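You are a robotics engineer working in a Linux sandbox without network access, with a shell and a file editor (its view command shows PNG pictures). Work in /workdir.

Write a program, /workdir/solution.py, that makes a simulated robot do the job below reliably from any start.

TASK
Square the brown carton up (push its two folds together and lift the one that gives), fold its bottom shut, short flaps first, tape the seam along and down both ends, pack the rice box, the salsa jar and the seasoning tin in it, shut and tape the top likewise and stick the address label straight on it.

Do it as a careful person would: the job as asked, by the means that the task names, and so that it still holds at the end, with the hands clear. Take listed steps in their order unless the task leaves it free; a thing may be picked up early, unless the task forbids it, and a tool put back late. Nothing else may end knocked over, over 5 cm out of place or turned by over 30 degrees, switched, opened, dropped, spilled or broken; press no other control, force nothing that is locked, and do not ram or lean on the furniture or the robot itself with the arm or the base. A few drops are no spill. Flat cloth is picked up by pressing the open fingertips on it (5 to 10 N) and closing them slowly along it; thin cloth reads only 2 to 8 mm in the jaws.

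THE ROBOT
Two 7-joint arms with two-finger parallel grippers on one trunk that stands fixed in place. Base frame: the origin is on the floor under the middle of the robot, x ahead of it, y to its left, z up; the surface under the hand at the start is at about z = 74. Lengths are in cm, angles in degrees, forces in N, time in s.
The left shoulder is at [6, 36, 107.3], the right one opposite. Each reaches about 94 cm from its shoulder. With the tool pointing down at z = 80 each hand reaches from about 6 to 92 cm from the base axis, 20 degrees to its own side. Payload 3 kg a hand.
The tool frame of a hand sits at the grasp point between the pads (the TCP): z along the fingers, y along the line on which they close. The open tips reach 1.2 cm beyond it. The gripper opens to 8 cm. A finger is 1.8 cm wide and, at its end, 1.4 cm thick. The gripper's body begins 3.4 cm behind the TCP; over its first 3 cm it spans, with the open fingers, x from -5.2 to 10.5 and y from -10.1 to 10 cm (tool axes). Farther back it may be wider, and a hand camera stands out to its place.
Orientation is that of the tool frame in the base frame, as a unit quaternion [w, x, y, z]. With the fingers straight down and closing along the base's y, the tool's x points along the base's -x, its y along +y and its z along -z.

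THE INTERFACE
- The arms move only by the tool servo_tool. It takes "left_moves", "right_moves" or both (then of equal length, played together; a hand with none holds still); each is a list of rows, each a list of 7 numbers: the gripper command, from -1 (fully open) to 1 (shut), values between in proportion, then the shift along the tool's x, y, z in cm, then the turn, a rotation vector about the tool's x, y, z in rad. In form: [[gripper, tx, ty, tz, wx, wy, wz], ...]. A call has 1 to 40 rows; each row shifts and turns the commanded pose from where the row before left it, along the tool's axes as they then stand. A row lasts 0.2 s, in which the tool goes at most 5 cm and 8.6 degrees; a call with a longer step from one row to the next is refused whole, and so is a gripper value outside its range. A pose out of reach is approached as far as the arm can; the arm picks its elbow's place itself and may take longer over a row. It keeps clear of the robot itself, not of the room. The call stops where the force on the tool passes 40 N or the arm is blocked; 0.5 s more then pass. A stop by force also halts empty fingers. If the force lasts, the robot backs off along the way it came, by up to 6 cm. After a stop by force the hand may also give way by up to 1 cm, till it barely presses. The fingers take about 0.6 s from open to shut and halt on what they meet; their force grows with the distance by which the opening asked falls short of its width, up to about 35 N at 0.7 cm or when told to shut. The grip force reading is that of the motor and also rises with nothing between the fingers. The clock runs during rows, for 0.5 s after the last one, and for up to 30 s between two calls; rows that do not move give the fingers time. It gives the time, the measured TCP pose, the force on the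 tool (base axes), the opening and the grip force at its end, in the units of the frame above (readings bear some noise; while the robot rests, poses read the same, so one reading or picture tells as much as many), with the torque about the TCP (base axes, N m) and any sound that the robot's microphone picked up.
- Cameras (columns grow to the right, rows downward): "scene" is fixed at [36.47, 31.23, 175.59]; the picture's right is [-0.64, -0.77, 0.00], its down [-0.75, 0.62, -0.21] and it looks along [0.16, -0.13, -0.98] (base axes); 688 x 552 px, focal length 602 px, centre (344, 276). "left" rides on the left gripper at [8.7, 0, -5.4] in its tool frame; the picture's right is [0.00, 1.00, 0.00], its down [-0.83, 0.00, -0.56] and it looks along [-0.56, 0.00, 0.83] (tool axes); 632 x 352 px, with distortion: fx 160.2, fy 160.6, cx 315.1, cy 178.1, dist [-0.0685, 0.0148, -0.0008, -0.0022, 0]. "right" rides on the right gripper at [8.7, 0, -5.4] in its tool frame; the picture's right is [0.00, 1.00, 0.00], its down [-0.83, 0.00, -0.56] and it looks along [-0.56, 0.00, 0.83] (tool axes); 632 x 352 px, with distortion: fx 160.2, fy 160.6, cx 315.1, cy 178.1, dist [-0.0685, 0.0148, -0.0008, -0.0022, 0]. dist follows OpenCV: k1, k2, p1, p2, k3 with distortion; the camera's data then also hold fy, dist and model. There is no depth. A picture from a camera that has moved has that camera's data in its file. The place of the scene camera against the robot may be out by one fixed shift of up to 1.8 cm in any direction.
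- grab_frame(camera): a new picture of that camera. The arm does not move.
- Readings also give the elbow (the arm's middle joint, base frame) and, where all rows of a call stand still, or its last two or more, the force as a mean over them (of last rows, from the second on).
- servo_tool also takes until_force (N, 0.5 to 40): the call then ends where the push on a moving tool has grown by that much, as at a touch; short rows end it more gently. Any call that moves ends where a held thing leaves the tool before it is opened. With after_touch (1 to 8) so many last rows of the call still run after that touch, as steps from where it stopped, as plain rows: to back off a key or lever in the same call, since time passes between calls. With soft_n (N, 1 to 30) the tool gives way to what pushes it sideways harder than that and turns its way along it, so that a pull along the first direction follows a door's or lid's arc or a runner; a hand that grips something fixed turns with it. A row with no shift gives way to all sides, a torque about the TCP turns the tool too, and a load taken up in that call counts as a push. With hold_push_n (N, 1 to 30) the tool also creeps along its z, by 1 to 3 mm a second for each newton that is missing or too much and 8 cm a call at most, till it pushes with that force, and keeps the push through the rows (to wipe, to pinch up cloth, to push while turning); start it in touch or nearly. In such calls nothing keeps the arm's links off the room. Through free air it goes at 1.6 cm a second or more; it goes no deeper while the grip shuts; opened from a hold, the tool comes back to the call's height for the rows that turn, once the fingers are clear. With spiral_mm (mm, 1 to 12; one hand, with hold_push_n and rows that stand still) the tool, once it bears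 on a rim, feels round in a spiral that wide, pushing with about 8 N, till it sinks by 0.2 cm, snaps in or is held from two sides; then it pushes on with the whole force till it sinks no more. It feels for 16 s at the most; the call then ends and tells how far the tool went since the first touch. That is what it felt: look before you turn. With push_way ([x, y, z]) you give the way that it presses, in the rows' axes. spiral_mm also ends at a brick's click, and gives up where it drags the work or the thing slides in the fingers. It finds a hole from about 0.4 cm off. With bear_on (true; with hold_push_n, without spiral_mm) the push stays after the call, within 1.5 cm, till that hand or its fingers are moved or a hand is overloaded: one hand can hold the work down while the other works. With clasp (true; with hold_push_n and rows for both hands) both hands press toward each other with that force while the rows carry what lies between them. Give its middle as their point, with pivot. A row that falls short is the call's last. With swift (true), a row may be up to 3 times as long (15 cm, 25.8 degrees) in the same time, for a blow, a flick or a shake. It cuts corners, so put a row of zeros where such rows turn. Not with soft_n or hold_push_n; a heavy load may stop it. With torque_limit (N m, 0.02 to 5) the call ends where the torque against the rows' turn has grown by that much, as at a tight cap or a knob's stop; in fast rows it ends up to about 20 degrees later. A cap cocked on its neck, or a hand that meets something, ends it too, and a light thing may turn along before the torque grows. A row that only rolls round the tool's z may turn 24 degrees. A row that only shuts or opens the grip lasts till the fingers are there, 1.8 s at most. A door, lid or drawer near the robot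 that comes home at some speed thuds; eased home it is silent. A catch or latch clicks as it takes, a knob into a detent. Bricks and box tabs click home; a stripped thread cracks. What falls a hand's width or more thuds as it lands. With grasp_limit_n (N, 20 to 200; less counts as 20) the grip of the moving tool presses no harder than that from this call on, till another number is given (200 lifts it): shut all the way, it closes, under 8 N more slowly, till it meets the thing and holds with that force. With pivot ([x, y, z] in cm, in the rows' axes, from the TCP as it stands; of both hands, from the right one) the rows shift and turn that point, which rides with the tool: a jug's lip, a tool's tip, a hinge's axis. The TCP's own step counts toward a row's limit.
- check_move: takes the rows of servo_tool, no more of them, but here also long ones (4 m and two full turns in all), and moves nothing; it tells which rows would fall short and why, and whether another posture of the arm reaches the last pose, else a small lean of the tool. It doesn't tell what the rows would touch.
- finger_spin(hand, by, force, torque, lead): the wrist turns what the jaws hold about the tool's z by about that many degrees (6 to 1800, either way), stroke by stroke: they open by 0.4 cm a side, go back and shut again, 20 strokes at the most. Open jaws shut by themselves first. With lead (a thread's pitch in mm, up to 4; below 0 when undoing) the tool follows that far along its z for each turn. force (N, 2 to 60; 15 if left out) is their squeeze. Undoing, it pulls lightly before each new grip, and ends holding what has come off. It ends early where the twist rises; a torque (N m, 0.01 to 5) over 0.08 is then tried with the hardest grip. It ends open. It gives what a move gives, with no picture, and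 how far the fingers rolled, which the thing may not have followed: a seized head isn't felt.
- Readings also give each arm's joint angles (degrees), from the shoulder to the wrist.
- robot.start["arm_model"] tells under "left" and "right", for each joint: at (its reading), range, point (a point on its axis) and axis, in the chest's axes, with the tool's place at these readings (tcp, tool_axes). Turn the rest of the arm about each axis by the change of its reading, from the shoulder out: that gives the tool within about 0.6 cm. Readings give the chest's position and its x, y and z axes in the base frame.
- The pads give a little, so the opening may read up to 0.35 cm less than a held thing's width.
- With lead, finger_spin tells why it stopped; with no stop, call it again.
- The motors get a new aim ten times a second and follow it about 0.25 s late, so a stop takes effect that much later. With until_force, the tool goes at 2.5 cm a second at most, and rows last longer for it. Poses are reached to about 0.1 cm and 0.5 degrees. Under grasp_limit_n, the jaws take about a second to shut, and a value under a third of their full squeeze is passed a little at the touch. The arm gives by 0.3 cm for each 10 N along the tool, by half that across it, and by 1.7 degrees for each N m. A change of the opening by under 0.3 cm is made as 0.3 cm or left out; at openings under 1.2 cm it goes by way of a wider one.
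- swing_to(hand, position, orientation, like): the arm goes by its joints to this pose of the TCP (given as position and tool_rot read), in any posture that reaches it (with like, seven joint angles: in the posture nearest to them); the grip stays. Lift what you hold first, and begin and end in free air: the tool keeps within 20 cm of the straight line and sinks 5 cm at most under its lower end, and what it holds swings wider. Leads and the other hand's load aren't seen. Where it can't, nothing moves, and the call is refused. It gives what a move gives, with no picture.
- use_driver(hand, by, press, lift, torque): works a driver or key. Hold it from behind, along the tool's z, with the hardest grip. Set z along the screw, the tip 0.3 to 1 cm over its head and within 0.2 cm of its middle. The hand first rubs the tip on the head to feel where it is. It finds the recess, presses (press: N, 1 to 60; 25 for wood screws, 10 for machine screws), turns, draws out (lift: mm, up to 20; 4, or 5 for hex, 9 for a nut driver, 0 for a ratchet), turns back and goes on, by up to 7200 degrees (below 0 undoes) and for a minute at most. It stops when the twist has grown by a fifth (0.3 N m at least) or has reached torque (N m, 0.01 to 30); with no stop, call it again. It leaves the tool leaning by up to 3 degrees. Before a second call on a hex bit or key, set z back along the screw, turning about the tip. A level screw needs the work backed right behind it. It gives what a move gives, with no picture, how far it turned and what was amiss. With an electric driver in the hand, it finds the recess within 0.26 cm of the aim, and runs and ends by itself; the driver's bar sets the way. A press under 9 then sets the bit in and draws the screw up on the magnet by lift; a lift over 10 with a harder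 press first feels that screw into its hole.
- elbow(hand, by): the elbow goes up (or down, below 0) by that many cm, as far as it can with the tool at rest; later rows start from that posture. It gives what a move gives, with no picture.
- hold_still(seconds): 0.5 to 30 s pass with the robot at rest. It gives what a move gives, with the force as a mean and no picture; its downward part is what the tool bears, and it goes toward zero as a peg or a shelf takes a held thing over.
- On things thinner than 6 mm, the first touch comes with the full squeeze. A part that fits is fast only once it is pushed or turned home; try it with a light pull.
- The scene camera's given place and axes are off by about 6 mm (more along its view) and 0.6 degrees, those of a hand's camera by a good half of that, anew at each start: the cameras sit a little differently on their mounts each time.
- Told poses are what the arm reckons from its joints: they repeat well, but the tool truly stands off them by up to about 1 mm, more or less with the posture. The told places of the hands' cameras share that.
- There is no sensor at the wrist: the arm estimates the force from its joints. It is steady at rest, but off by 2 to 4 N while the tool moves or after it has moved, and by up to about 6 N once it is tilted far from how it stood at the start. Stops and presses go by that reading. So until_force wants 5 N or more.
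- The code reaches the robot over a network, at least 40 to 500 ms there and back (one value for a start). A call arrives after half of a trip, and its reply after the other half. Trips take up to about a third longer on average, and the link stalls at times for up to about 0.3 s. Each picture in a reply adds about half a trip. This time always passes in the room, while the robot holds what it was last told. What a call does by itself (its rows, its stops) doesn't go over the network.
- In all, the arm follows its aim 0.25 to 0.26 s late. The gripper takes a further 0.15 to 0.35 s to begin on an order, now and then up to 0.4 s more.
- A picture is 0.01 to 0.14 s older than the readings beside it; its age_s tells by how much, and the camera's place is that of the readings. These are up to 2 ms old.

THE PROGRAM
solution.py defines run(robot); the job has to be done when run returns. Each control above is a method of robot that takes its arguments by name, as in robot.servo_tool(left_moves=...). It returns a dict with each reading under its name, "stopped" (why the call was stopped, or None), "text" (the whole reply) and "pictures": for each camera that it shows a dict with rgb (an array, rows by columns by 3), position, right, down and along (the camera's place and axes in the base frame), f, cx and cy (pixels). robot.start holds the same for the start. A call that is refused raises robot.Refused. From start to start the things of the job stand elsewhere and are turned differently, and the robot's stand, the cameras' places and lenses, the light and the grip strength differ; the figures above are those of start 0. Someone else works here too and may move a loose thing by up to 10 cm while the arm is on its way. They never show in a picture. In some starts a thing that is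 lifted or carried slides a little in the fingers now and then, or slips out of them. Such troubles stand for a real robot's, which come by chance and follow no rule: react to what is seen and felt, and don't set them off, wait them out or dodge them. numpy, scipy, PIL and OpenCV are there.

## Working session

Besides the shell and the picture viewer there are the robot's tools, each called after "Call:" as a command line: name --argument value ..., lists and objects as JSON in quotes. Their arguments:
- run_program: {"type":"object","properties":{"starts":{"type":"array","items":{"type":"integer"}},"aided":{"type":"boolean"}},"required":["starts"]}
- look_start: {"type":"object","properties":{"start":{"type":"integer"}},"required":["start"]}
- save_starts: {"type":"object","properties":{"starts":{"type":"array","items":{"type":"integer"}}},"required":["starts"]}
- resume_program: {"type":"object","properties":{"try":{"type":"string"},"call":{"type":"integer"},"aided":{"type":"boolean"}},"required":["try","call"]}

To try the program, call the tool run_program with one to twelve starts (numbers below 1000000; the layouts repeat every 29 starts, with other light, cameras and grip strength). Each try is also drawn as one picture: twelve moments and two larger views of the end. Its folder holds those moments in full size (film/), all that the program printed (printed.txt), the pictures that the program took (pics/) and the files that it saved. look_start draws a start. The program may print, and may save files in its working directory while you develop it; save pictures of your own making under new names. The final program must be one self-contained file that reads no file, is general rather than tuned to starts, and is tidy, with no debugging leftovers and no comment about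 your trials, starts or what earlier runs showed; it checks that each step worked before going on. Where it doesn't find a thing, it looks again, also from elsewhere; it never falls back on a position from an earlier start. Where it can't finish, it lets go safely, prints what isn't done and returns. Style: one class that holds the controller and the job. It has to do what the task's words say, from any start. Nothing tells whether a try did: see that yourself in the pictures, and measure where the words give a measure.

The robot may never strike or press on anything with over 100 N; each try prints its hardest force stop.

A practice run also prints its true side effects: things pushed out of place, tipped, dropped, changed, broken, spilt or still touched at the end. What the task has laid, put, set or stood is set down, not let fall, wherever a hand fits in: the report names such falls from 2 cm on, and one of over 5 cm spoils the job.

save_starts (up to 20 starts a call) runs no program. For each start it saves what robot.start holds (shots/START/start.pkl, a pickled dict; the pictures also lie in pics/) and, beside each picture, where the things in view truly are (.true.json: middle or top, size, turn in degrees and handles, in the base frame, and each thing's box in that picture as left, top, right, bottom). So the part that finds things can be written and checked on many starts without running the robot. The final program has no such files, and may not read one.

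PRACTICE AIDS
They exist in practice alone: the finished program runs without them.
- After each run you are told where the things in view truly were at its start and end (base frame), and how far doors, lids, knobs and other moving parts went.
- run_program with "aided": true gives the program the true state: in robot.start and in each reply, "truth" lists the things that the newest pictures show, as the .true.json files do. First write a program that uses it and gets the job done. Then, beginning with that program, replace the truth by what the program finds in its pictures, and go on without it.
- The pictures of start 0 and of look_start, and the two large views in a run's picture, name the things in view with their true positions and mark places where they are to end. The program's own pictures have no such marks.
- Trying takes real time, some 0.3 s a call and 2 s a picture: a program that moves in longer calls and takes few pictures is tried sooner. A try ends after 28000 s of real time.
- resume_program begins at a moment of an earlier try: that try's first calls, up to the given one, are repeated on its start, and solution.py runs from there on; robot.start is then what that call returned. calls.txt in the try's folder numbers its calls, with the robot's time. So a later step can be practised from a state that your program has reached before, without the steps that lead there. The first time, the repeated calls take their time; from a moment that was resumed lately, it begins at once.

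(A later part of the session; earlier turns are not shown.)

View /tmp/m.png

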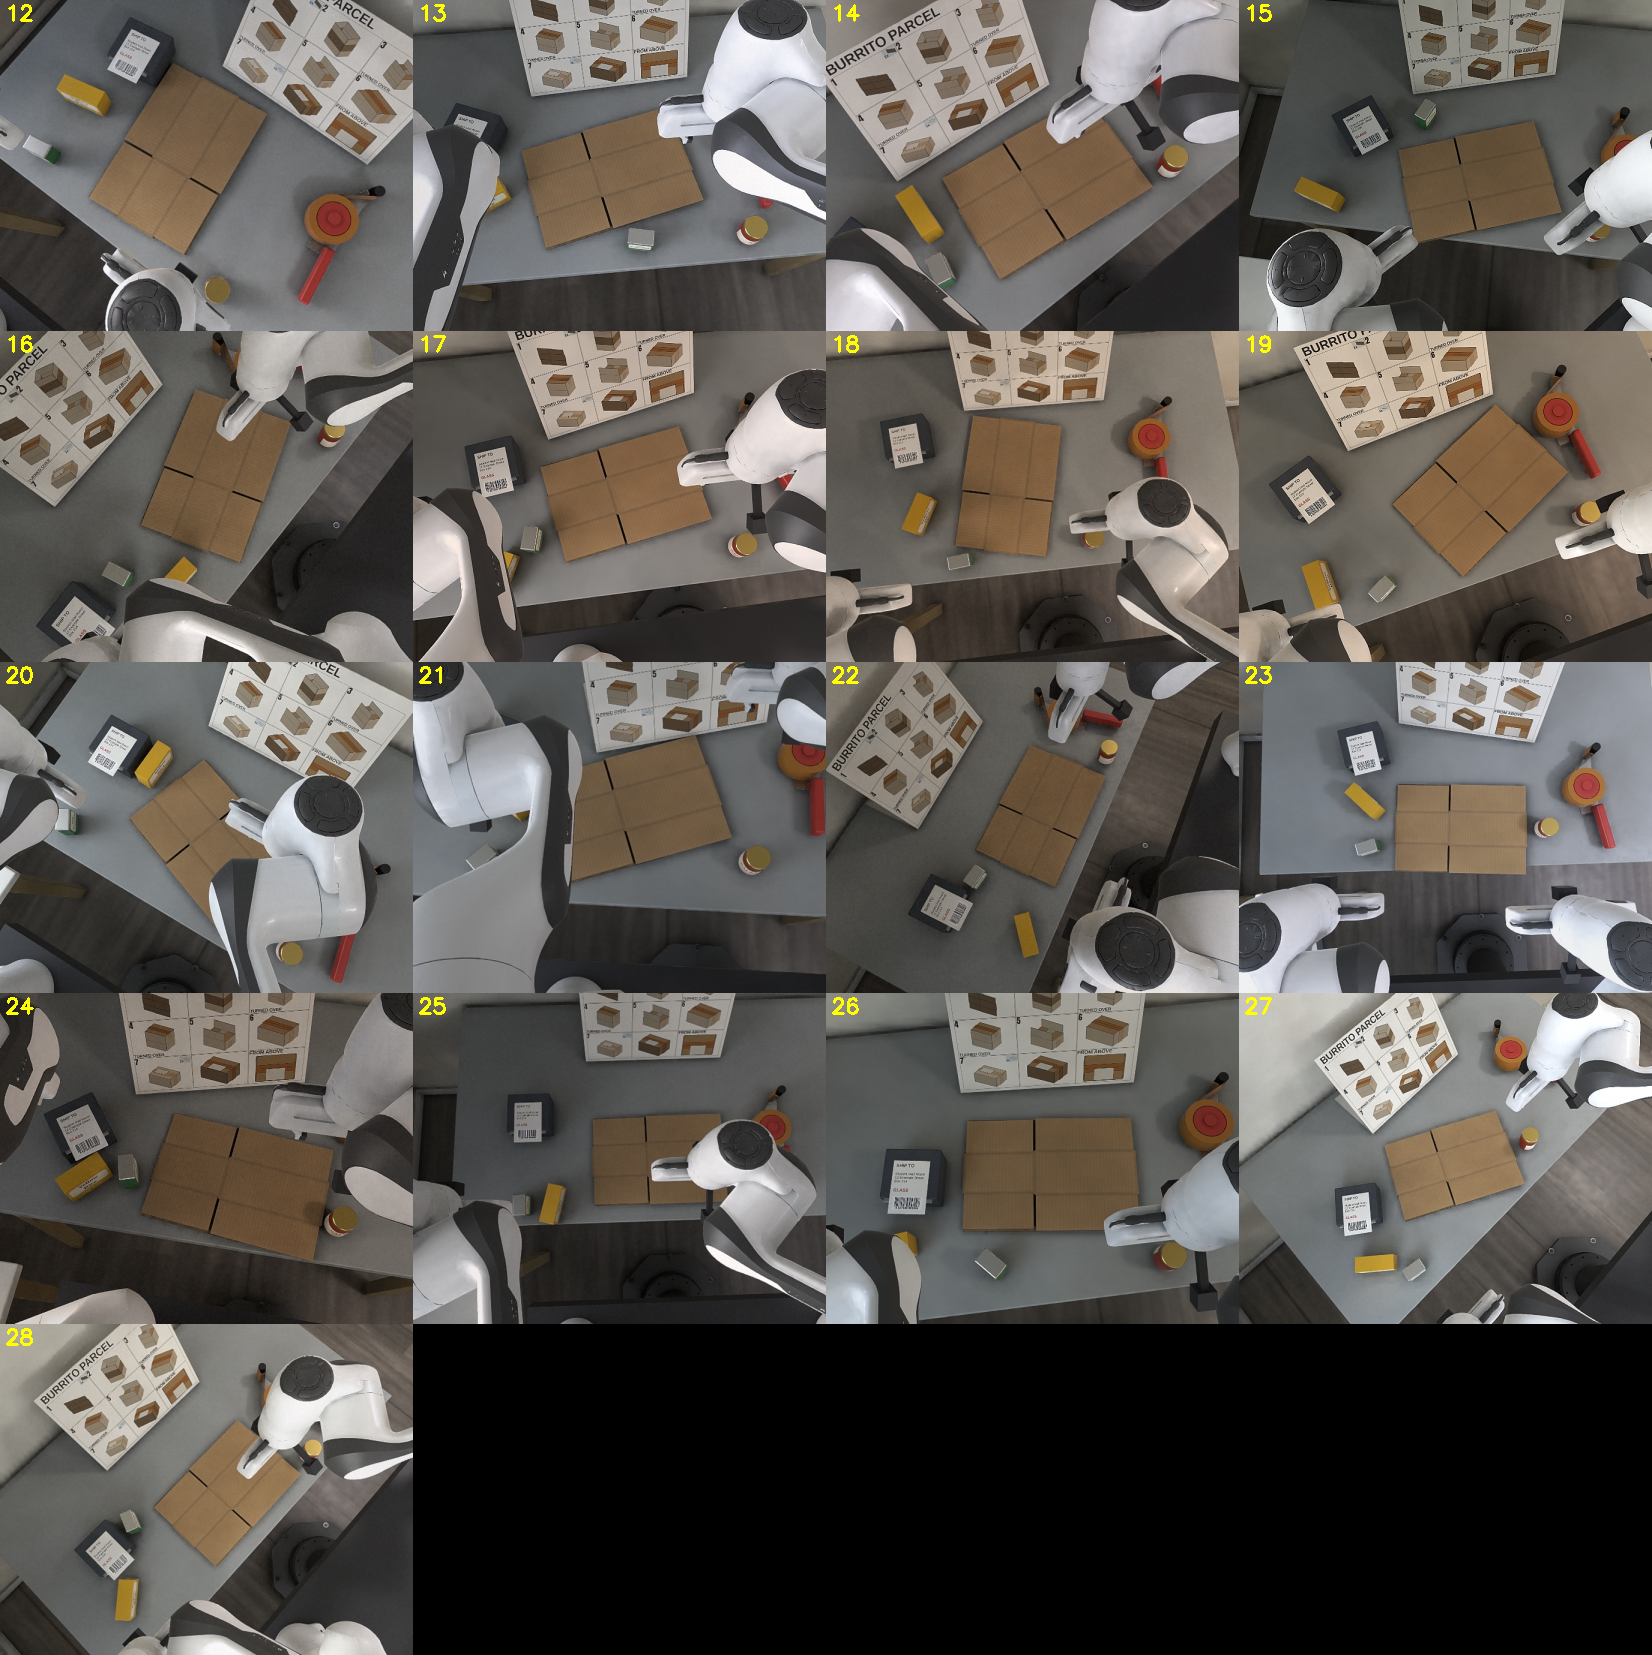

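View /tmp/l.png

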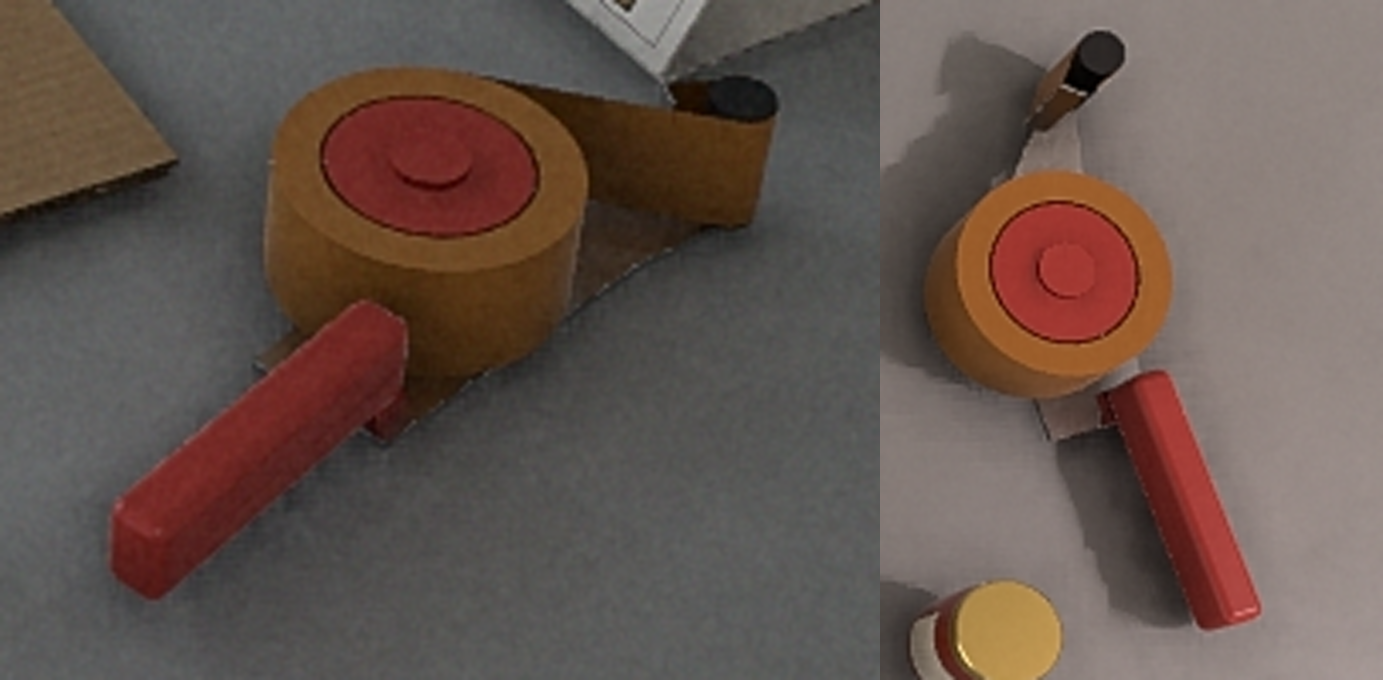

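```bash
mkdir -p /workdir/dev; cd /workdir; cat > dev/base.py <<'EOF'
import numpy as np, cv2, time, pickle, json
from scipy.spatial.transform import Rotation as Rot
np.set_printoptions(precision=2, suppress=True, linewidth=160)
X,Y,Z=np.eye(3)
def unit(v):
    v=np.asarray(v,float); return v/np.linalg.norm(v)
def rot(axis,deg): return Rot.from_rotvec(unit(axis)*np.radians(deg)).as_matrix()
def frame(z,x=None,y=None):
    z=unit(z)
    if x is not None:
        x=unit(np.asarray(x,float)-np.dot(x,z)*z); y=np.cross(z,x)
    else:
        y=unit(np.asarray(y,float)-np.dot(y,z)*z); x=np.cross(y,z)
    return np.column_stack([x,y,z])
DOWN=frame(-Z,x=-X)
def down(yaw=0): return rot(Z,yaw)@DOWN
def V(*a): return np.array(a,float)
class Base:
    def __init__(s,robot):
        s.r=robot; s.last=robot.start; s.truth={}
        s.g={}
        for h in('left','right'):
            w=robot.start[h+'_grip_width']; s.g[h]=-1.0 if w>7.8 else 1.0
        s.note(robot.start)
    def note(s,rep):
        if 'left_position' in rep: s.last=rep
        tr=rep.get('truth')
        if tr:
            if isinstance(tr,dict): tr=tr.get('things',tr)
            for t in tr: s.truth[t['name']]=t
        return rep
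    def pos(s,h): return np.array(s.last[h+'_position'],float)
    def ori(s,h):
        w,x,y,z=s.last[h+'_tool_rot']; return Rot.from_quat([x,y,z,w]).as_matrix()
    def force(s,h): return np.array(s.last[h+'_force'],float)
    def width(s,h): return s.last[h+'_grip_width']
    def path(s,plans,v=3.0,w=7.0,hold=0,**kw):
        """plans: hand -> list of (p,R,g) waypoints, the same number for each hand"""
        cur={h:(s.pos(h),s.ori(h)) for h in plans}; rows={h:[] for h in plans}
        n_wp=len(next(iter(plans.values())))
        for i in range(n_wp):
            n=1; tg={}
            for h in plans:
                wp=plans[h][i]; p0,R0=cur[h]
                p=p0 if wp[0] is None else np.asarray(wp[0],float); R=R0 if len(wp)<2 or wp[1] is None else wp[1]
                if len(wp)>2 and wp[2] is not None: s.g[h]=wp[2]
                rv=Rot.from_matrix(R0.T@R).as_rotvec(); tg[h]=(p,R,rv)
                n=max(n,int(np.ceil(np.linalg.norm(p-p0)/v-1e-6)),int(np.ceil(np.degrees(np.linalg.norm(rv))/w-1e-6)))
            for h in plans:
                p,R,rv=tg[h]; p0,R0=cur[h]
                for k in range(n):
                    Rk=R0@Rot.from_rotvec(rv*k/n).as_matrix()
                    rows[h].append([float(s.g[h]),*map(float,Rk.T@(p-p0)/n),*map(float,rv/n)])
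                cur[h]=(p,R)
        for h in plans: rows[h]+=[[float(s.g[h]),0,0,0,0,0,0]]*hold
        N=len(next(iter(rows.values())))
        for a in range(0,N,40):
            rep=s.note(s.r.servo_tool(**{h+'_moves':rows[h][a:a+40] for h in plans},**kw))
            if rep['stopped']: break
        return rep
    def go(s,h,p=None,R=None,g=None,**kw): return s.path({h:[(p,R,g)]},**kw)
    def both(s,L,Rr,**kw): return s.path({'left':[L],'right':[Rr]},**kw)
    def grip(s,h,g,**kw): return s.go(h,None,None,g,hold=3,**kw)
    def snap(s,cam,name=None):
        rep=s.note(s.r.grab_frame(camera=cam)); pic=rep['pictures'][cam]
        if name:
            cv2.imwrite(name+'.png',pic['rgb'][:,:,::-1]); pickle.dump((pic,rep.get('truth')),open(name+'.pkl','wb'))
        return pic
    def st(s,tag=''):
        L=s.last
        print(tag,'t=%.1f'%L['time'],*[f"| {h[0]} {s.pos(h)} F{s.force(h)} w{L[h+'_grip_width']} g{L[h+'_finger_force']}" for h in('left','right')],L.get('stopped') or '',L.get('sound') or '')
    def lookat(s,h,target,along,dist,xhint=None,**kw):
        along=unit(along)
        al=unit([-0.5627,0,0.8266]); dn=unit([-0.8266,0,-0.5627])
        Ct=np.column_stack([[0,1,0],dn,al])
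        d=unit(np.asarray(xhint,float)-np.dot(xhint,along)*along)
        Cw=np.column_stack([np.cross(d,along),d,along])
        R=Cw@Ct.T
        p=np.asarray(target)-along*dist-R@V(8.7,0,-5.4)
        return p,R
EOF
cat > solution.py <<'EOF'
import sys,os
sys.path.insert(0,'/workdir/dev')
from base import *
def run(robot):
    print(os.getcwd(), os.listdir('.'), [m for m in dir(robot) if not m.startswith('_')])
    b=Base(robot)
    print(list(robot.start.keys())); print(robot.start['truth'] if 0 else type(robot.start.get('truth')))
    t=time.time()
    r=b.both((V(57,53,96),DOWN),(V(57,-17,95),DOWN))
    print(time.time()-t, list(r.keys()), r['text'])
    b.snap('right','gun0'); print(time.time()-t)
    r=b.both((V(52,53,88),DOWN),(V(58,-15,85),DOWN))
    b.snap('right','gun1');b.snap('left','lab1')
    r=b.both((V(52,53,96),DOWN),(V(64,-14,84),DOWN))
    b.snap('right','gun2')
    b.st()
    p,R=b.lookat('right',V(62,-14,77),V(0.2,1,-0.5),14,xhint=V(0,0,-1))
    print(p,R)
    r=robot.check_move(right_moves=[[-1,0,0,40,0,0,0]]); print(r)
    b.both((V(50,25,100),DOWN),(V(50,-15,100),DOWN))
    b.snap('scene','s1');b.snap('left','l2');b.snap('right','r2')
    print(json.dumps(b.truth))
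EOF
```

```text
(no output)
```

Call:
run_program --starts '[0]' --aided true

```text
start 0: the program ran to its end; ended at 9 s after 12 calls; force stops 0; side effects: none; picture: runs/003_start0/film.png
truly, at the start (base frame, cm): rice box middle [39.5, 56.7, 77.6], turned 18.0 degrees; brown carton inside top [42.0, 24.0, 82.3], turned -90.0 degrees; salsa jar middle [36.0, -9.8, 77.5], turned -90.0 degrees; seasoning tin middle [43.1, 47.5, 77.7], turned 86.0 degrees; address label middle [57.0, 53.0, 81.5], turned -90.0 degrees; brown carton back top flap middle [55.6, 8.0, 75.1], turned to 0.0 degrees (shut 90.0, open 0.0); brown carton back wall middle [46.5, 8.0, 75.1], turned to 178.0 degrees (shut 90.0, open 0.0); brown carton back bottom flap middle [37.4, 8.0, 75.1], turned to 0.0 degrees (shut 90.0, open 0.0); red tape gun middle [50.4, -18.1, 76.9], turned 10.0 degrees; label feeder middle [59.6, 53.0, 77.7], turned -90.0 degrees; brown carton front top flap middle [55.6, 24.0, 74.2], turned to 0.0 degrees (shut 90.0, open 0.0); brown carton left top flap middle [55.2, 27.5, 74.8], turned to 0.0 degrees (shut 90.0, open 0.0); brown carton left bottom flap middle [37.7, 27.5, 74.8], turned to 0.0 degrees (shut 90.0, open 0.0); brown carton left wall middle [46.5, 27.5, 74.8], turned to 2.0 degrees (shut 90.0, open 0.0); brown carton front bottom flap middle [37.4, 24.0, 74.2], turned to 0.0 degrees (shut 90.0, open 0.0); leaflet middle [87.9, 16.0, 87.3], turned -90.0 degrees
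truly, at the end (base frame, cm): rice box middle [39.5, 56.7, 77.6], turned 18.0 degrees; brown carton inside top [42.0, 24.0, 82.3], turned -90.0 degrees; salsa jar middle [36.0, -9.8, 77.5], turned -90.0 degrees; seasoning tin middle [43.1, 47.5, 77.7], turned 86.0 degrees; address label middle [57.0, 53.0, 81.5], turned -90.0 degrees; red tape gun middle [50.4, -18.1, 76.9], turned 10.0 degrees; brown carton left wall middle [46.5, 27.5, 74.8], turned to 2.0 degrees (shut 90.0, open 0.0); brown carton left top flap middle [55.2, 27.5, 74.8], turned to 0.0 degrees (shut 90.0, open 0.0); brown carton front top flap middle [55.6, 24.0, 74.2], turned to 0.0 degrees (shut 90.0, open 0.0); brown carton left bottom flap middle [37.7, 27.5, 74.8], turned to 0.0 degrees (shut 90.0, open 0.0); brown carton front bottom flap middle [37.4, 24.0, 74.2], turned to 0.0 degrees (shut 90.0, open 0.0); brown carton back wall middle [46.5, 8.0, 75.1], turned to 178.0 degrees (shut 90.0, open 0.0); brown carton back top flap middle [55.6, 8.0, 75.1], turned to 0.0 degrees (shut 90.0, open 0.0); brown carton right wall middle [46.5, 4.5, 74.5], turned to 2.0 degrees (shut 90.0, open 0.0); brown carton back bottom flap middle [37.4, 8.0, 75.1], turned to 0.0 degrees (shut 90.0, open 0.0); brown carton right bottom flap middle [37.8, 4.5, 74.5], turned to -0.0 degrees (shut 90.0, open 0.0)
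truly, parts that move: brown carton back top flap turns from 90 (shut) to 0 (open) degrees: 0 at the start, 0 to 0 on the way, 0 at the end; brown carton back wall turns from 90 (shut) to 0 (open) degrees: 178 at the start, 178 to 178 on the way, 178 at the end; brown carton back bottom flap turns from 90 (shut) to 0 (open) degrees: 0 at the start, 0 to 0 on the way, 0 at the end; brown carton front top flap turns from 90 (shut) to 0 (open) degrees: 0 at the start, 0 to 0 on the way, 0 at the end; brown carton left top flap turns from 90 (shut) to 0 (open) degrees: 0 at the start, 0 to 0 on the way, 0 at the end; brown carton left bottom flap turns from 90 (shut) to 0 (open) degrees: 0 at the start, 0 to 0 on the way, 0 at the end; brown carton left wall turns from 90 (shut) to 0 (open) degrees: 2 at the start, 2 to 2 on the way, 2 at the end; brown carton front bottom flap turns from 90 (shut) to 0 (open) degrees: 0 at the start, 0 to 0 on the way, 0 at the end
tape gun", "centre": [50.4, -18.1, 76.9], "size": [30.7, 12.5, 5.8], "yaw": 10.0, "tilt": 0, "foot_top_z": [74.0, 79.8], "handles": [[41.5, -21.4, 76.9]]}, "label feeder": {"name": "label feeder", "centre": [59.6, 53.0, 77.7], "size": [12.0, 11.8, 7.5], "yaw": -90.0, "tilt": 0, "foot_top_z": [74.0, 81.5]}, "brown carton front top flap": {"name": "brown carton front top flap", "centre": [55.6, 24.0, 74.2], "handles": [[58.9, 24.0, 74.2]], "moves": "turns", "axis": [0.0, -1.0, 0.0], "pivot": [51.6, 24.0, 74.2], "now": 0.0, "shut_open": [90.0, 0.0]}, "brown carton left top flap": {"name": "brown carton left top flap", "centre": [55.2, 27.5, 74.8], "handles": [[58.5, 27.5, 74.8]], "moves": "turns", "axis": [0.0, 1.0, -0.03], "pivot": [51.2, 27.5, 74.8], "now": 0.0, "shut_open": [90.0, 0.0]}, "brown carton left bottom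 flap": {"name": "brown carton left bottom flap", "centre": [37.7, 27.5, 74.8], "handles": [[34.5, 25.0, 74.9]], "moves": "turns", "axis": [0.0, -1.0, 0.03], "pivot": [41.8, 27.5, 74.8], "now": 0.0, "shut_open": [90.0, 0.0]}, "brown carton left wall": {"name": "brown carton left wall", "centre": [46.5, 27.5, 74.8], "moves": "turns", "axis": [-1.0, 0.0, 0.0], "pivot": [46.5, 19.5, 74.9], "now": 2.0, "shut_open": [90.0, 0.0]}, "brown carton front bottom flap": {"name": "brown carton front bottom flap", "centre": [37.4, 24.0, 74.2], "handles": [[34.1, 27.7, 74.2]], "moves": "turns", "axis": [0.0, 1.0, 0.0], "pivot": [41.4, 24.0, 74.2], "now": 0.0, "shut_open": [90.0, 0.0]}, "leaflet": {"name": "leaflet", "centre": [87.9, 16.0, 87.3], "size": [42.0, 19.3, 26.5], "yaw": -90.0, "tilt": 0, "foot_top_z": [74.0, 100.5]}, "brown carton right top flap": {"name": "brown carton right top flap", "centre": [55.2, 4.5, 74.5], "handles": [[58.5, 4.5, 74.5]], "moves": "turns", "axis": [0.0, -1.0, 0.03], "pivot": [51.2, 4.5, 74.5], "now": -0.0, "shut_open": [90.0, 0.0]}, "brown carton right wall": {"name": "brown carton right wall", "centre": [46.5, 4.5, 74.5], "moves": "turns", "axis": [-1.0, 0.0, 0.0], "pivot": [46.5, 12.5, 74.3], "now": 2.0, "shut_open": [90.0, 0.0]}, "brown carton right bottom flap": {"name": "brown carton right bottom flap", "centre": [37.8, 4.5, 74.5], "handles": [[34.5, 7.1, 74.4]], "moves": "turns", "axis": [0.0, 1.0, -0.03], "pivot": [41.8, 4.5, 74.5], "now": -0.0, "shut_open": [90.0, 0.0]}, "brown carton": {"name": "brown carton", "centre": [46.5, 24.0, 74.2], "size": [23.0, 10.1, 0.4], "yaw": -90.0, "tilt": 0, "foot_top_z": [74.0, 74.3]}}
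```

```bash
cd /workdir; ls runs/003_start0 runs/003_start0/pics runs/003_start0/film; cat runs/003_start0/calls.txt; head -c 3500 runs/003_start0/printed.txt; cat > dev/mont.py <<'EOF'
import sys,cv2,numpy as np
# usage: mont.py out cols scale files[:x0,y0,x1,y1]...
out,cols,sc=sys.argv[1],int(sys.argv[2]),float(sys.argv[3]); ims=[]
for a in sys.argv[4:]:
    f,*c=a.split(':'); im=cv2.imread(f)
    if im is None: print('missing',f); continue
    if c: x0,y0,x1,y1=map(int,c[0].split(',')); im=im[y0:y1,x0:x1]
    im=cv2.resize(im,None,fx=sc,fy=sc,interpolation=cv2.INTER_CUBIC if sc>1 else cv2.INTER_AREA)
    cv2.putText(im,f.split('/')[-1][:-4],(3,13),0,0.45,(0,255,255),1); ims.append(im)
H=max(i.shape[0] for i in ims); W=max(i.shape[1] for i in ims)
ims=[np.pad(i,((0,H-i.shape[0]),(0,W-i.shape[1]),(0,0))) for i in ims]
while len(ims)%cols: ims.append(ims[0]*0)
cv2.imwrite(out,np.vstack([np.hstack(ims[i:i+cols]) for i in range(0,len(ims),cols)]))
EOF
cd runs/003_start0; python3 ../../dev/mont.py /tmp/m.png 2 1.2 gun0.png gun1.png gun2.png lab1.png
```

```text
runs/003_start0:
calls.txt
film
film.png
gun0.pkl
gun0.png
gun1.pkl
gun1.png
gun2.pkl
gun2.png
l2.pkl
l2.png
lab1.pkl
lab1.png
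pics
printed.txt
r2.pkl
r2.png
s1.pkl
s1.png
solution.py

runs/003_start0/film:
00_0s.png
01_0s.png
02_5s.png
03_5s.png
04_5s.png
05_5s.png
06_8s.png
07_8s.png
08_8s.png
09_8s.png
10_9s.png
11_9s.png

runs/003_start0/pics:
000_left.json
000_left.png
000_right.json
000_right.png
000_scene.json
000_scene.png
002_right.json
002_right.png
004_right.json
004_right.png
005_left.json
005_left.png
008_right.json
008_right.png
011_scene.json
011_scene.png
012_left.json
012_left.png
013_right.json
013_right.png
1 2.2 s servo_tool
2 2.3 s grab_frame
3 3.8 s servo_tool
4 3.9 s grab_frame
5 4.1 s grab_frame
6 5.4 s servo_tool
7 5.5 s grab_frame
8 5.7 s check_move
9 8.3 s servo_tool
10 8.4 s grab_frame
11 8.6 s grab_frame
12 8.8 s grab_frame
/workdir/runs/003_start0 ['.link', 'solution.py', 'printed.txt', 'pics'] ['Refused', 'start']
['stopped', 'text', 'time', 'left_position', 'left_tool_rot', 'left_force', 'left_wrist_torque', 'left_grip_width', 'left_finger_force', 'left_joint angles', 'left_elbow', 'right_position', 'right_tool_rot', 'right_force', 'right_wrist_torque', 'right_grip_width', 'right_finger_force', 'right_joint angles', 'right_elbow', 'chest position', 'chest axes', 'truth', 'pictures', 'arm_model']
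<class 'list'>
3.1748275756835938 ['stopped', 'text', 'time', 'left_position', 'left_tool_rot', 'left_force', 'left_wrist_torque', 'left_grip_width', 'left_finger_force', 'left_joint angles', 'left_elbow', 'right_position', 'right_tool_rot', 'right_force', 'right_wrist_torque', 'right_grip_width', 'right_finger_force', 'right_joint angles', 'right_elbow', "left joints allow a turn about the tool's z of", "right joints allow a turn about the tool's z of", 'chest position', 'chest axes', 'truth', 'pictures'] time: 2.2
left_position: [57.0, 52.92, 96.01]
left_tool_rot: [-0.001, 0.0, 1.0, 0.0]
left_force: [-1.7, -1.3, -0.3]
left_wrist_torque: [0.02, 0.03, -0.03]
left_grip_width: 8.0
left_finger_force: 0.1
left_joint angles: [-24.5, 6.6, 6.2, 127.9, -1.1, 45.7, -17.5]
left_elbow: [17.13, 40.1, 137.71]
right_position: [57.0, -17.08, 94.94]
right_tool_rot: [0.0, -0.001, 1.0, 0.001]
right_force: [0.3, 0.2, -0.5]
right_wrist_torque: [-0.09, 0.08, 0.05]
right_grip_width: 8.0
right_finger_force: 0.1
right_joint angles: [23.0, 8.6, -2.7, 127.0, 0.8, 44.4, 19.7]
right_elbow: [18.0, -31.3, 137.29]
left joints allow a turn about the tool's z of: [190.0, -130.0]
right joints allow a turn about the tool's z of: [100.0, -230.0]
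chest position: [-0.04, -0.02, 107.3]
chest axes: [[1.0, -0.0001, 0.0002], [0.0001, 1.0, 0.0], [-0.0002, 0.0, 1.0]]
4.106800317764282
 t=5.4 | l [52.02 52.99 96.07] F[-1.1 -0.8 -3.1] w8.0 g0.0 | r [ 64.02 -14.03  84.02] F[ 0.6  0.3 -0.7] w8.0 g0.1  
[ 60.82 -19.88  75.31] [[-0.03  0.98  0.19]
 [-0.14 -0.2   0.97]
 [ 0.99  0.    0.14]]
{'stopped': None, 'text': 'every row is in reach', 'every row is in reach': '', 'truth': [{'name': 'brown carton', 'centre': [46.5, 24.0, 74.2], 'size': [23.0, 10.1, 0.4], 'yaw': -90.0, 'tilt': 0, 'foot_top_z': [74.0, 74.3]}, {'name': 'rice box', 'centre': [39.5, 56.7, 77.6], 'size': [10.5, 4.0, 7.2], 'yaw': 18.0, 'tilt': 0, 'foot_top_z': [74.0, 81.2]}, {'name': 'brown carton inside', 'top': [42.0, 24.0, 82.3], 'size': [21.8, 14.8], 'yaw': -90.0}, {'name': 'salsa jar', 'centre': [36.0, -9.8, 77.5], 'size': [5.4, 5.4, 7.0], 'yaw': -90.0, 'tilt': 0, 'foot_top_z': [74.0, 81.0]}, {'name': 'seasoning tin', 'centre': [43.1, 47.5, 77.7], 'size': [5.6, 3.4, 7.4], 'yaw': 86.0, 'tilt': 0, 'foot_top_z': [74.0, 81.4]}, {'name': 'address label', 'centre': [57.0, 53.0, 81.5], 'size': [7.6, 11.4, 0.0], 'yaw': -90.0, 'tilt': 0, 'foot_top_z': [81.4, 81.6]}, {'name': 'red tape gun', 'centre': [50.4, -18.1, 76.9], 'size': [30.7, 12.5, 5.8], 'yaw': 10.0, 'tilt': 0, 'foot_top_z': [74.0, 79.8], 'handles': [[41.5, -21.4, 76.9]]}, {'name': 'label feeder', 'centre': [59.6, 53.0, 77.7], 'size': [12.0, 11.8, 7.5], 'yaw': -90.0, 'tilt': 0, 'foot_top_z': [74.0, 81.5]}, {'name': 'brown carton right top flap', 'centre': [55.2, 4.5, 74.5], 'handles': [[58.5, 4.5, 74.5]], 'moves': 'turns', 'axis': [0.0, -1.0, 0.03], 'pivot': [51.2, 4.5, 74.5], 'now': -0.0, 'shut_open': [90.0, 0.0]}, {'name': 'brown carton back top flap', 'centre': [55.6, 8.0, 75.1], 'handles
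```

View /tmp/m.png

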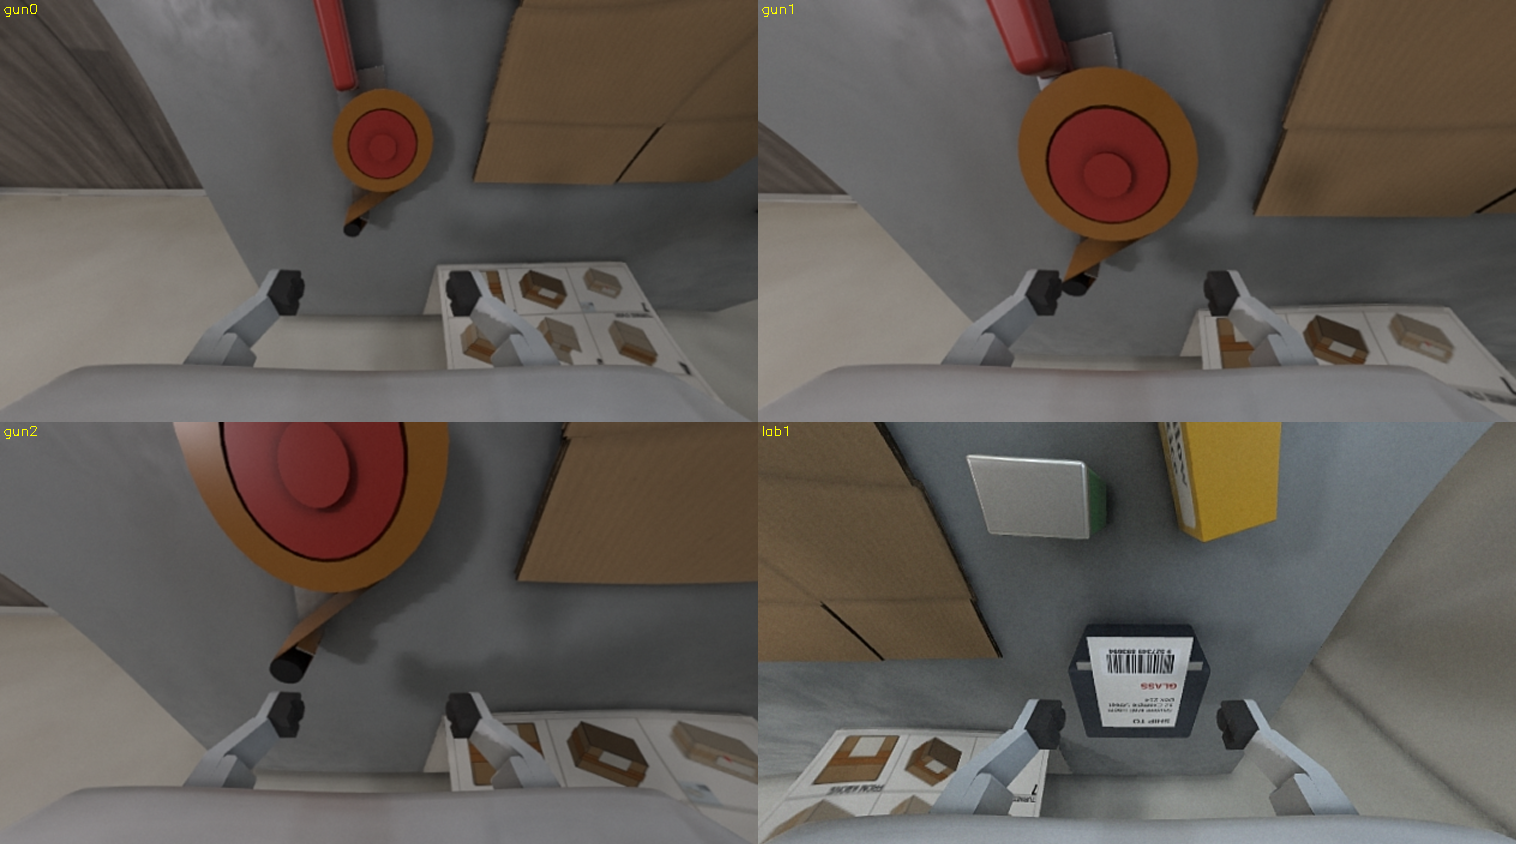

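```bash
cd /workdir; cat >> dev/base.py <<'EOF'
def project(pic,P):
    P=np.asarray(P,float); d=P-pic['position']
    z=d@pic['along']; x=(d@pic['right'])/z; y=(d@pic['down'])/z
    if 'dist' in pic:
        k1,k2,p1,p2,k3=pic['dist']; r2=x*x+y*y; k=1+k1*r2+k2*r2*r2+k3*r2**3
        x,y=x*k+2*p1*x*y+p2*(r2+2*x*x), y*k+p1*(r2+2*y*y)+2*p2*x*y
    return np.stack([pic['cx']+pic['f']*x,pic['cy']+pic.get('fy',pic['f'])*y],-1)
def ray(pic,uv):
    uv=np.asarray(uv,float); x=(uv[...,0]-pic['cx'])/pic['f']; y=(uv[...,1]-pic['cy'])/pic.get('fy',pic['f'])
    if 'dist' in pic:
        k1,k2,p1,p2,k3=pic['dist']; x0,y0=x,y
        for _ in range(30):
            r2=x*x+y*y; k=1+k1*r2+k2*r2*r2+k3*r2**3
            x,y=(x0-2*p1*x*y-p2*(r2+2*x*x))/k,(y0-p1*(r2+2*y*y)-2*p2*x*y)/k
    return x[...,None]*pic['right']+y[...,None]*pic['down']+pic['along']
def rectify(pic,o,ex,ey,xr,yr,s,grid=1):
    xs=np.arange(xr[0],xr[1],1/s); ys=np.arange(yr[1],yr[0],-1/s)
    P=np.asarray(o)+xs[None,:,None]*np.asarray(ex)+ys[:,None,None]*np.asarray(ey)
    uv=project(pic,P).astype(np.float32)
    im=cv2.remap(pic['rgb'][:,:,::-1].copy(),uv[...,0],uv[...,1],cv2.INTER_CUBIC)
    im=np.clip(im*1.5,0,255).astype(np.uint8)
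    if grid:
        for x in np.arange(np.ceil(xr[0]/grid)*grid,xr[1],grid):
            for y in np.arange(np.ceil(yr[0]/grid)*grid,yr[1],grid):
                cv2.circle(im,(int((x-xr[0])*s),int((yr[1]-y)*s)),1,(0,255,0) if (x%5==0 and y%5==0) else (255,255,0),-1)
            if x%(2*grid)==0: cv2.putText(im,'%g'%x,(int((x-xr[0])*s)-4,10),0,0.35,(0,255,255),1)
        for y in np.arange(np.ceil(yr[0]/grid)*grid,yr[1],grid):
            if y%(2*grid)==0: cv2.putText(im,'%g'%y,(0,int((yr[1]-y)*s)+4),0,0.35,(0,255,255),1)
    return im
def load(f): return pickle.load(open(f+'.pkl','rb'))[0]
EOF
cat > solution.py <<'EOF'
import sys,os
sys.path.insert(0,'/workdir/dev')
from base import *
def run(robot):
    b=Base(robot)
    u=rot(Z,10)@X; v=rot(Z,10)@Y; c=V(50.4,-18.1,79.6)
    def view(h,t,al,d,xh,name):
        p,R=b.lookat(h,t,al,d,xh)
        b.go(h,b.pos(h)+V(0,0,max(0,95-b.pos(h)[2])))
        b.go(h,V(p[0],p[1],max(95,p[2])),R); b.go(h,p,R); b.snap(h,name); b.st(name)
    view('right',c+u*13,-Z,11,X,'g0')
    view('right',c+u*0,-Z,18,X,'g1')
    view('right',c-u*8,-Z,14,X,'g2')
    view('right',c+u*13.5-Z*2,-Z-1.0*v,12,-Z*1.0+v,'g3') if 0 else None
    # gripper seen by the other camera
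    b.both((V(45,45,105),DOWN),(V(55,0,100),DOWN))
    p,R=b.lookat('left',V(55,0,104),-Y,30,Z) 
    b.go('left',p+V(0,5,0),R); b.go('left',p,R); b.snap('left','h0'); b.st()
    b.go('right',None,down(90)); b.snap('left','h1'); b.grip('right',1); b.snap('left','h2'); b.st()
    b.go('right',V(55,-10,100),DOWN,-1)
    # feeder from the side
    b.go('left',V(52,35,100),None)
    p,R=b.lookat('left',V(53,53,80),X*1.0-Z*0.6,14,Z); print(p,R)
    b.go('left',V(45,53,100),DOWN)
    view('left',V(55,53,81.5),-Z,12,X,'f0')
    view('left',V(55,53,81.5),-Z,20,X,'f1')
    b.go('left',V(53,40,95),down(90)); b.go('left',V(53,42,81),down(90)); b.snap('left','f2'); b.st()
    b.go('left',V(53,40,95),down(90))
EOF
```

```text
(no output)
```

Call:
run_program --starts '[0]'

```text
start 0: the program ran to its end; ended at 52 s after 35 calls; force stops 0; side effects: none; picture: runs/004_start0/film.png
truly, at the start (base frame, cm): rice box middle [39.5, 56.7, 77.6], turned 18.0 degrees; brown carton inside top [42.0, 24.0, 82.3], turned -90.0 degrees; salsa jar middle [36.0, -9.8, 77.5], turned -90.0 degrees; seasoning tin middle [43.1, 47.5, 77.7], turned 86.0 degrees; address label middle [57.0, 53.0, 81.5], turned -90.0 degrees; brown carton back top flap middle [55.6, 8.0, 75.1], turned to 0.0 degrees (shut 90.0, open 0.0); brown carton back wall middle [46.5, 8.0, 75.1], turned to 178.0 degrees (shut 90.0, open 0.0); brown carton back bottom flap middle [37.4, 8.0, 75.1], turned to 0.0 degrees (shut 90.0, open 0.0); red tape gun middle [50.4, -18.1, 76.9], turned 10.0 degrees; label feeder middle [59.6, 53.0, 77.7], turned -90.0 degrees; brown carton front top flap middle [55.6, 24.0, 74.2], turned to 0.0 degrees (shut 90.0, open 0.0); brown carton left top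 flap middle [55.2, 27.5, 74.8], turned to 0.0 degrees (shut 90.0, open 0.0); brown carton left bottom flap middle [37.7, 27.5, 74.8], turned to 0.0 degrees (shut 90.0, open 0.0); brown carton left wall middle [46.5, 27.5, 74.8], turned to 2.0 degrees (shut 90.0, open 0.0); brown carton front bottom flap middle [37.4, 24.0, 74.2], turned to 0.0 degrees (shut 90.0, open 0.0); leaflet middle [87.9, 16.0, 87.3], turned -90.0 degrees
truly, at the end (base frame, cm): brown carton middle [46.5, 24.0, 74.2], turned -90.0 degrees; rice box middle [39.5, 56.7, 77.6], turned 18.0 degrees; brown carton inside top [42.0, 24.0, 82.3], turned -90.0 degrees; salsa jar middle [36.0, -9.8, 77.5], turned -90.0 degrees; seasoning tin middle [43.1, 47.5, 77.7], turned 86.0 degrees; address label middle [57.0, 53.0, 81.5], turned -90.0 degrees; label feeder middle [59.6, 53.0, 77.7], turned -90.0 degrees; brown carton left top flap middle [55.2, 27.5, 74.8], turned to 0.0 degrees (shut 90.0, open 0.0); red tape gun middle [50.4, -18.1, 76.9], turned 10.0 degrees; brown carton left wall middle [46.5, 27.5, 74.8], turned to 2.0 degrees (shut 90.0, open 0.0); brown carton front top flap middle [55.6, 24.0, 74.2], turned to 0.0 degrees (shut 90.0, open 0.0); brown carton left bottom flap middle [37.7, 27.5, 74.8], turned to 0.0 degrees (shut 90.0, open 0.0); brown carton front bottom flap middle [37.4, 24.0, 74.2], turned to 0.0 degrees (shut 90.0, open 0.0); brown carton right wall middle [46.5, 4.5, 74.5], turned to 2.0 degrees (shut 90.0, open 0.0); brown carton back top flap middle [55.6, 8.0, 75.1], turned to 0.0 degrees (shut 90.0, open 0.0); brown carton back wall middle [46.5, 8.0, 75.1], turned to 178.0 degrees (shut 90.0, open 0.0)
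truly, parts that move: brown carton back top flap turns from 90 (shut) to 0 (open) degrees: 0 at the start, 0 to 0 on the way, 0 at the end; brown carton back wall turns from 90 (shut) to 0 (open) degrees: 178 at the start, 178 to 178 on the way, 178 at the end; brown carton back bottom flap turns from 90 (shut) to 0 (open) degrees: 0 at the start, 0 to 0 on the way, 0 at the end; brown carton front top flap turns from 90 (shut) to 0 (open) degrees: 0 at the start, 0 to 0 on the way, 0 at the end; brown carton left top flap turns from 90 (shut) to 0 (open) degrees: 0 at the start, 0 to 0 on the way, 0 at the end; brown carton left bottom flap turns from 90 (shut) to 0 (open) degrees: 0 at the start, 0 to 0 on the way, 0 at the end; brown carton left wall turns from 90 (shut) to 0 (open) degrees: 2 at the start, 2 to 2 on the way, 2 at the end; brown carton front bottom flap turns from 90 (shut) to 0 (open) degrees: 0 at the start, 0 to 0 on the way, 0 at the end
g0 t=5.5 | l [ 36.28  51.91 103.74] F[ 0.1 -0.5 -1.1] w8.0 g0.1 | r [ 67.29 -15.87  81.25] F[ 0.8 -0.6  1.4] w8.0 g0.0  
g1 t=10.1 | l [ 36.28  51.91 103.74] F[-0.7 -1.8 -1.3] w8.0 g0.0 | r [ 54.54 -18.07  88.29] F[-0.2 -0.2  2.4] w8.0 g0.1  
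g2 t=14.2 | l [ 36.28  51.91 103.74] F[-0.9 -1.5 -2. ] w8.0 g0.0 | r [ 46.61 -19.52  84.23] F[ 0.5 -1.9  1.9] w8.0 g0.0  
 t=21.4 | l [ 55.02  20.68 108.08] F[ 0.3  1.1 -0.2] w8.0 g0.1 | r [ 55.04  -0.03 100.05] F[-0.9  1.2  0.1] w8.0 g0.1  
 t=27.0 | l [ 55.02  20.69 108.09] F[ 0.4  0.9 -0.5] w8.0 g0.1 | r [ 55.05  -0.04 100.04] F[ 0.  -0.1  0.7] w0.0 g27.0  
[51.16 53.   85.95] [[-0.91  0.    0.42]
 [ 0.    1.    0.  ]
 [-0.42  0.   -0.91]]
f0 t=41.3 | l [59.26 52.9  84.11] F[-1.2 -2.7 -0.4] w8.0 g0.0 | r [ 55.01 -10.02 100.05] F[-1.5 -0.9 -0.4] w8.0 g0.0  
f1 t=44.7 | l [59.17 52.98 92.16] F[-0.1 -2.7 -1. ] w8.0 g0.0 | r [ 55.   -10.03 100.06] F[-1.7 -1.9 -0.1] w8.0 g0.0  
 t=50.1 | l [52.93 41.95 81.05] F[ 0.4  0.4 -0.1] w8.0 g0.1 | r [ 55.01 -10.06 100.04] F[-1.4  0.3  0.5] w8.0 g0.1
```

```bash
cd /workdir/runs/004_start0; python3 ../../dev/mont.py /tmp/m.png 2 1.2 h0.png h1.png h2.png f0.png f2.png g0.png; python3 -c "
import sys; sys.path.insert(0,'/workdir/dev')
from base import *
u=rot(Z,10)@X; v=rot(Z,10)@Y; c=V(50.4,-18.1,79.6)
a=rectify(load('g0'),c-Z*0.2,u,v,(9,17),(-4,4),70)
b=rectify(load('g1'),c-Z*0.2,u,v,(-16,17),(-8,8),35)
d=rectify(load('g2'),c-Z*1.5,u,v,(-16,0),(-8,4),35)
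W=a.shape[1]+d.shape[1]
top=np.hstack([a,np.pad(d,((0,a.shape[0]-d.shape[0]),(0,0),(0,0)))])
W=max(top.shape[1],b.shape[1]); f=lambda i:np.pad(i,((0,0),(0,W-i.shape[1]),(0,0)))
cv2.imwrite('/tmp/l.png',np.vstack([f(top),f(b)]))
"
```

```text
(no output)
```

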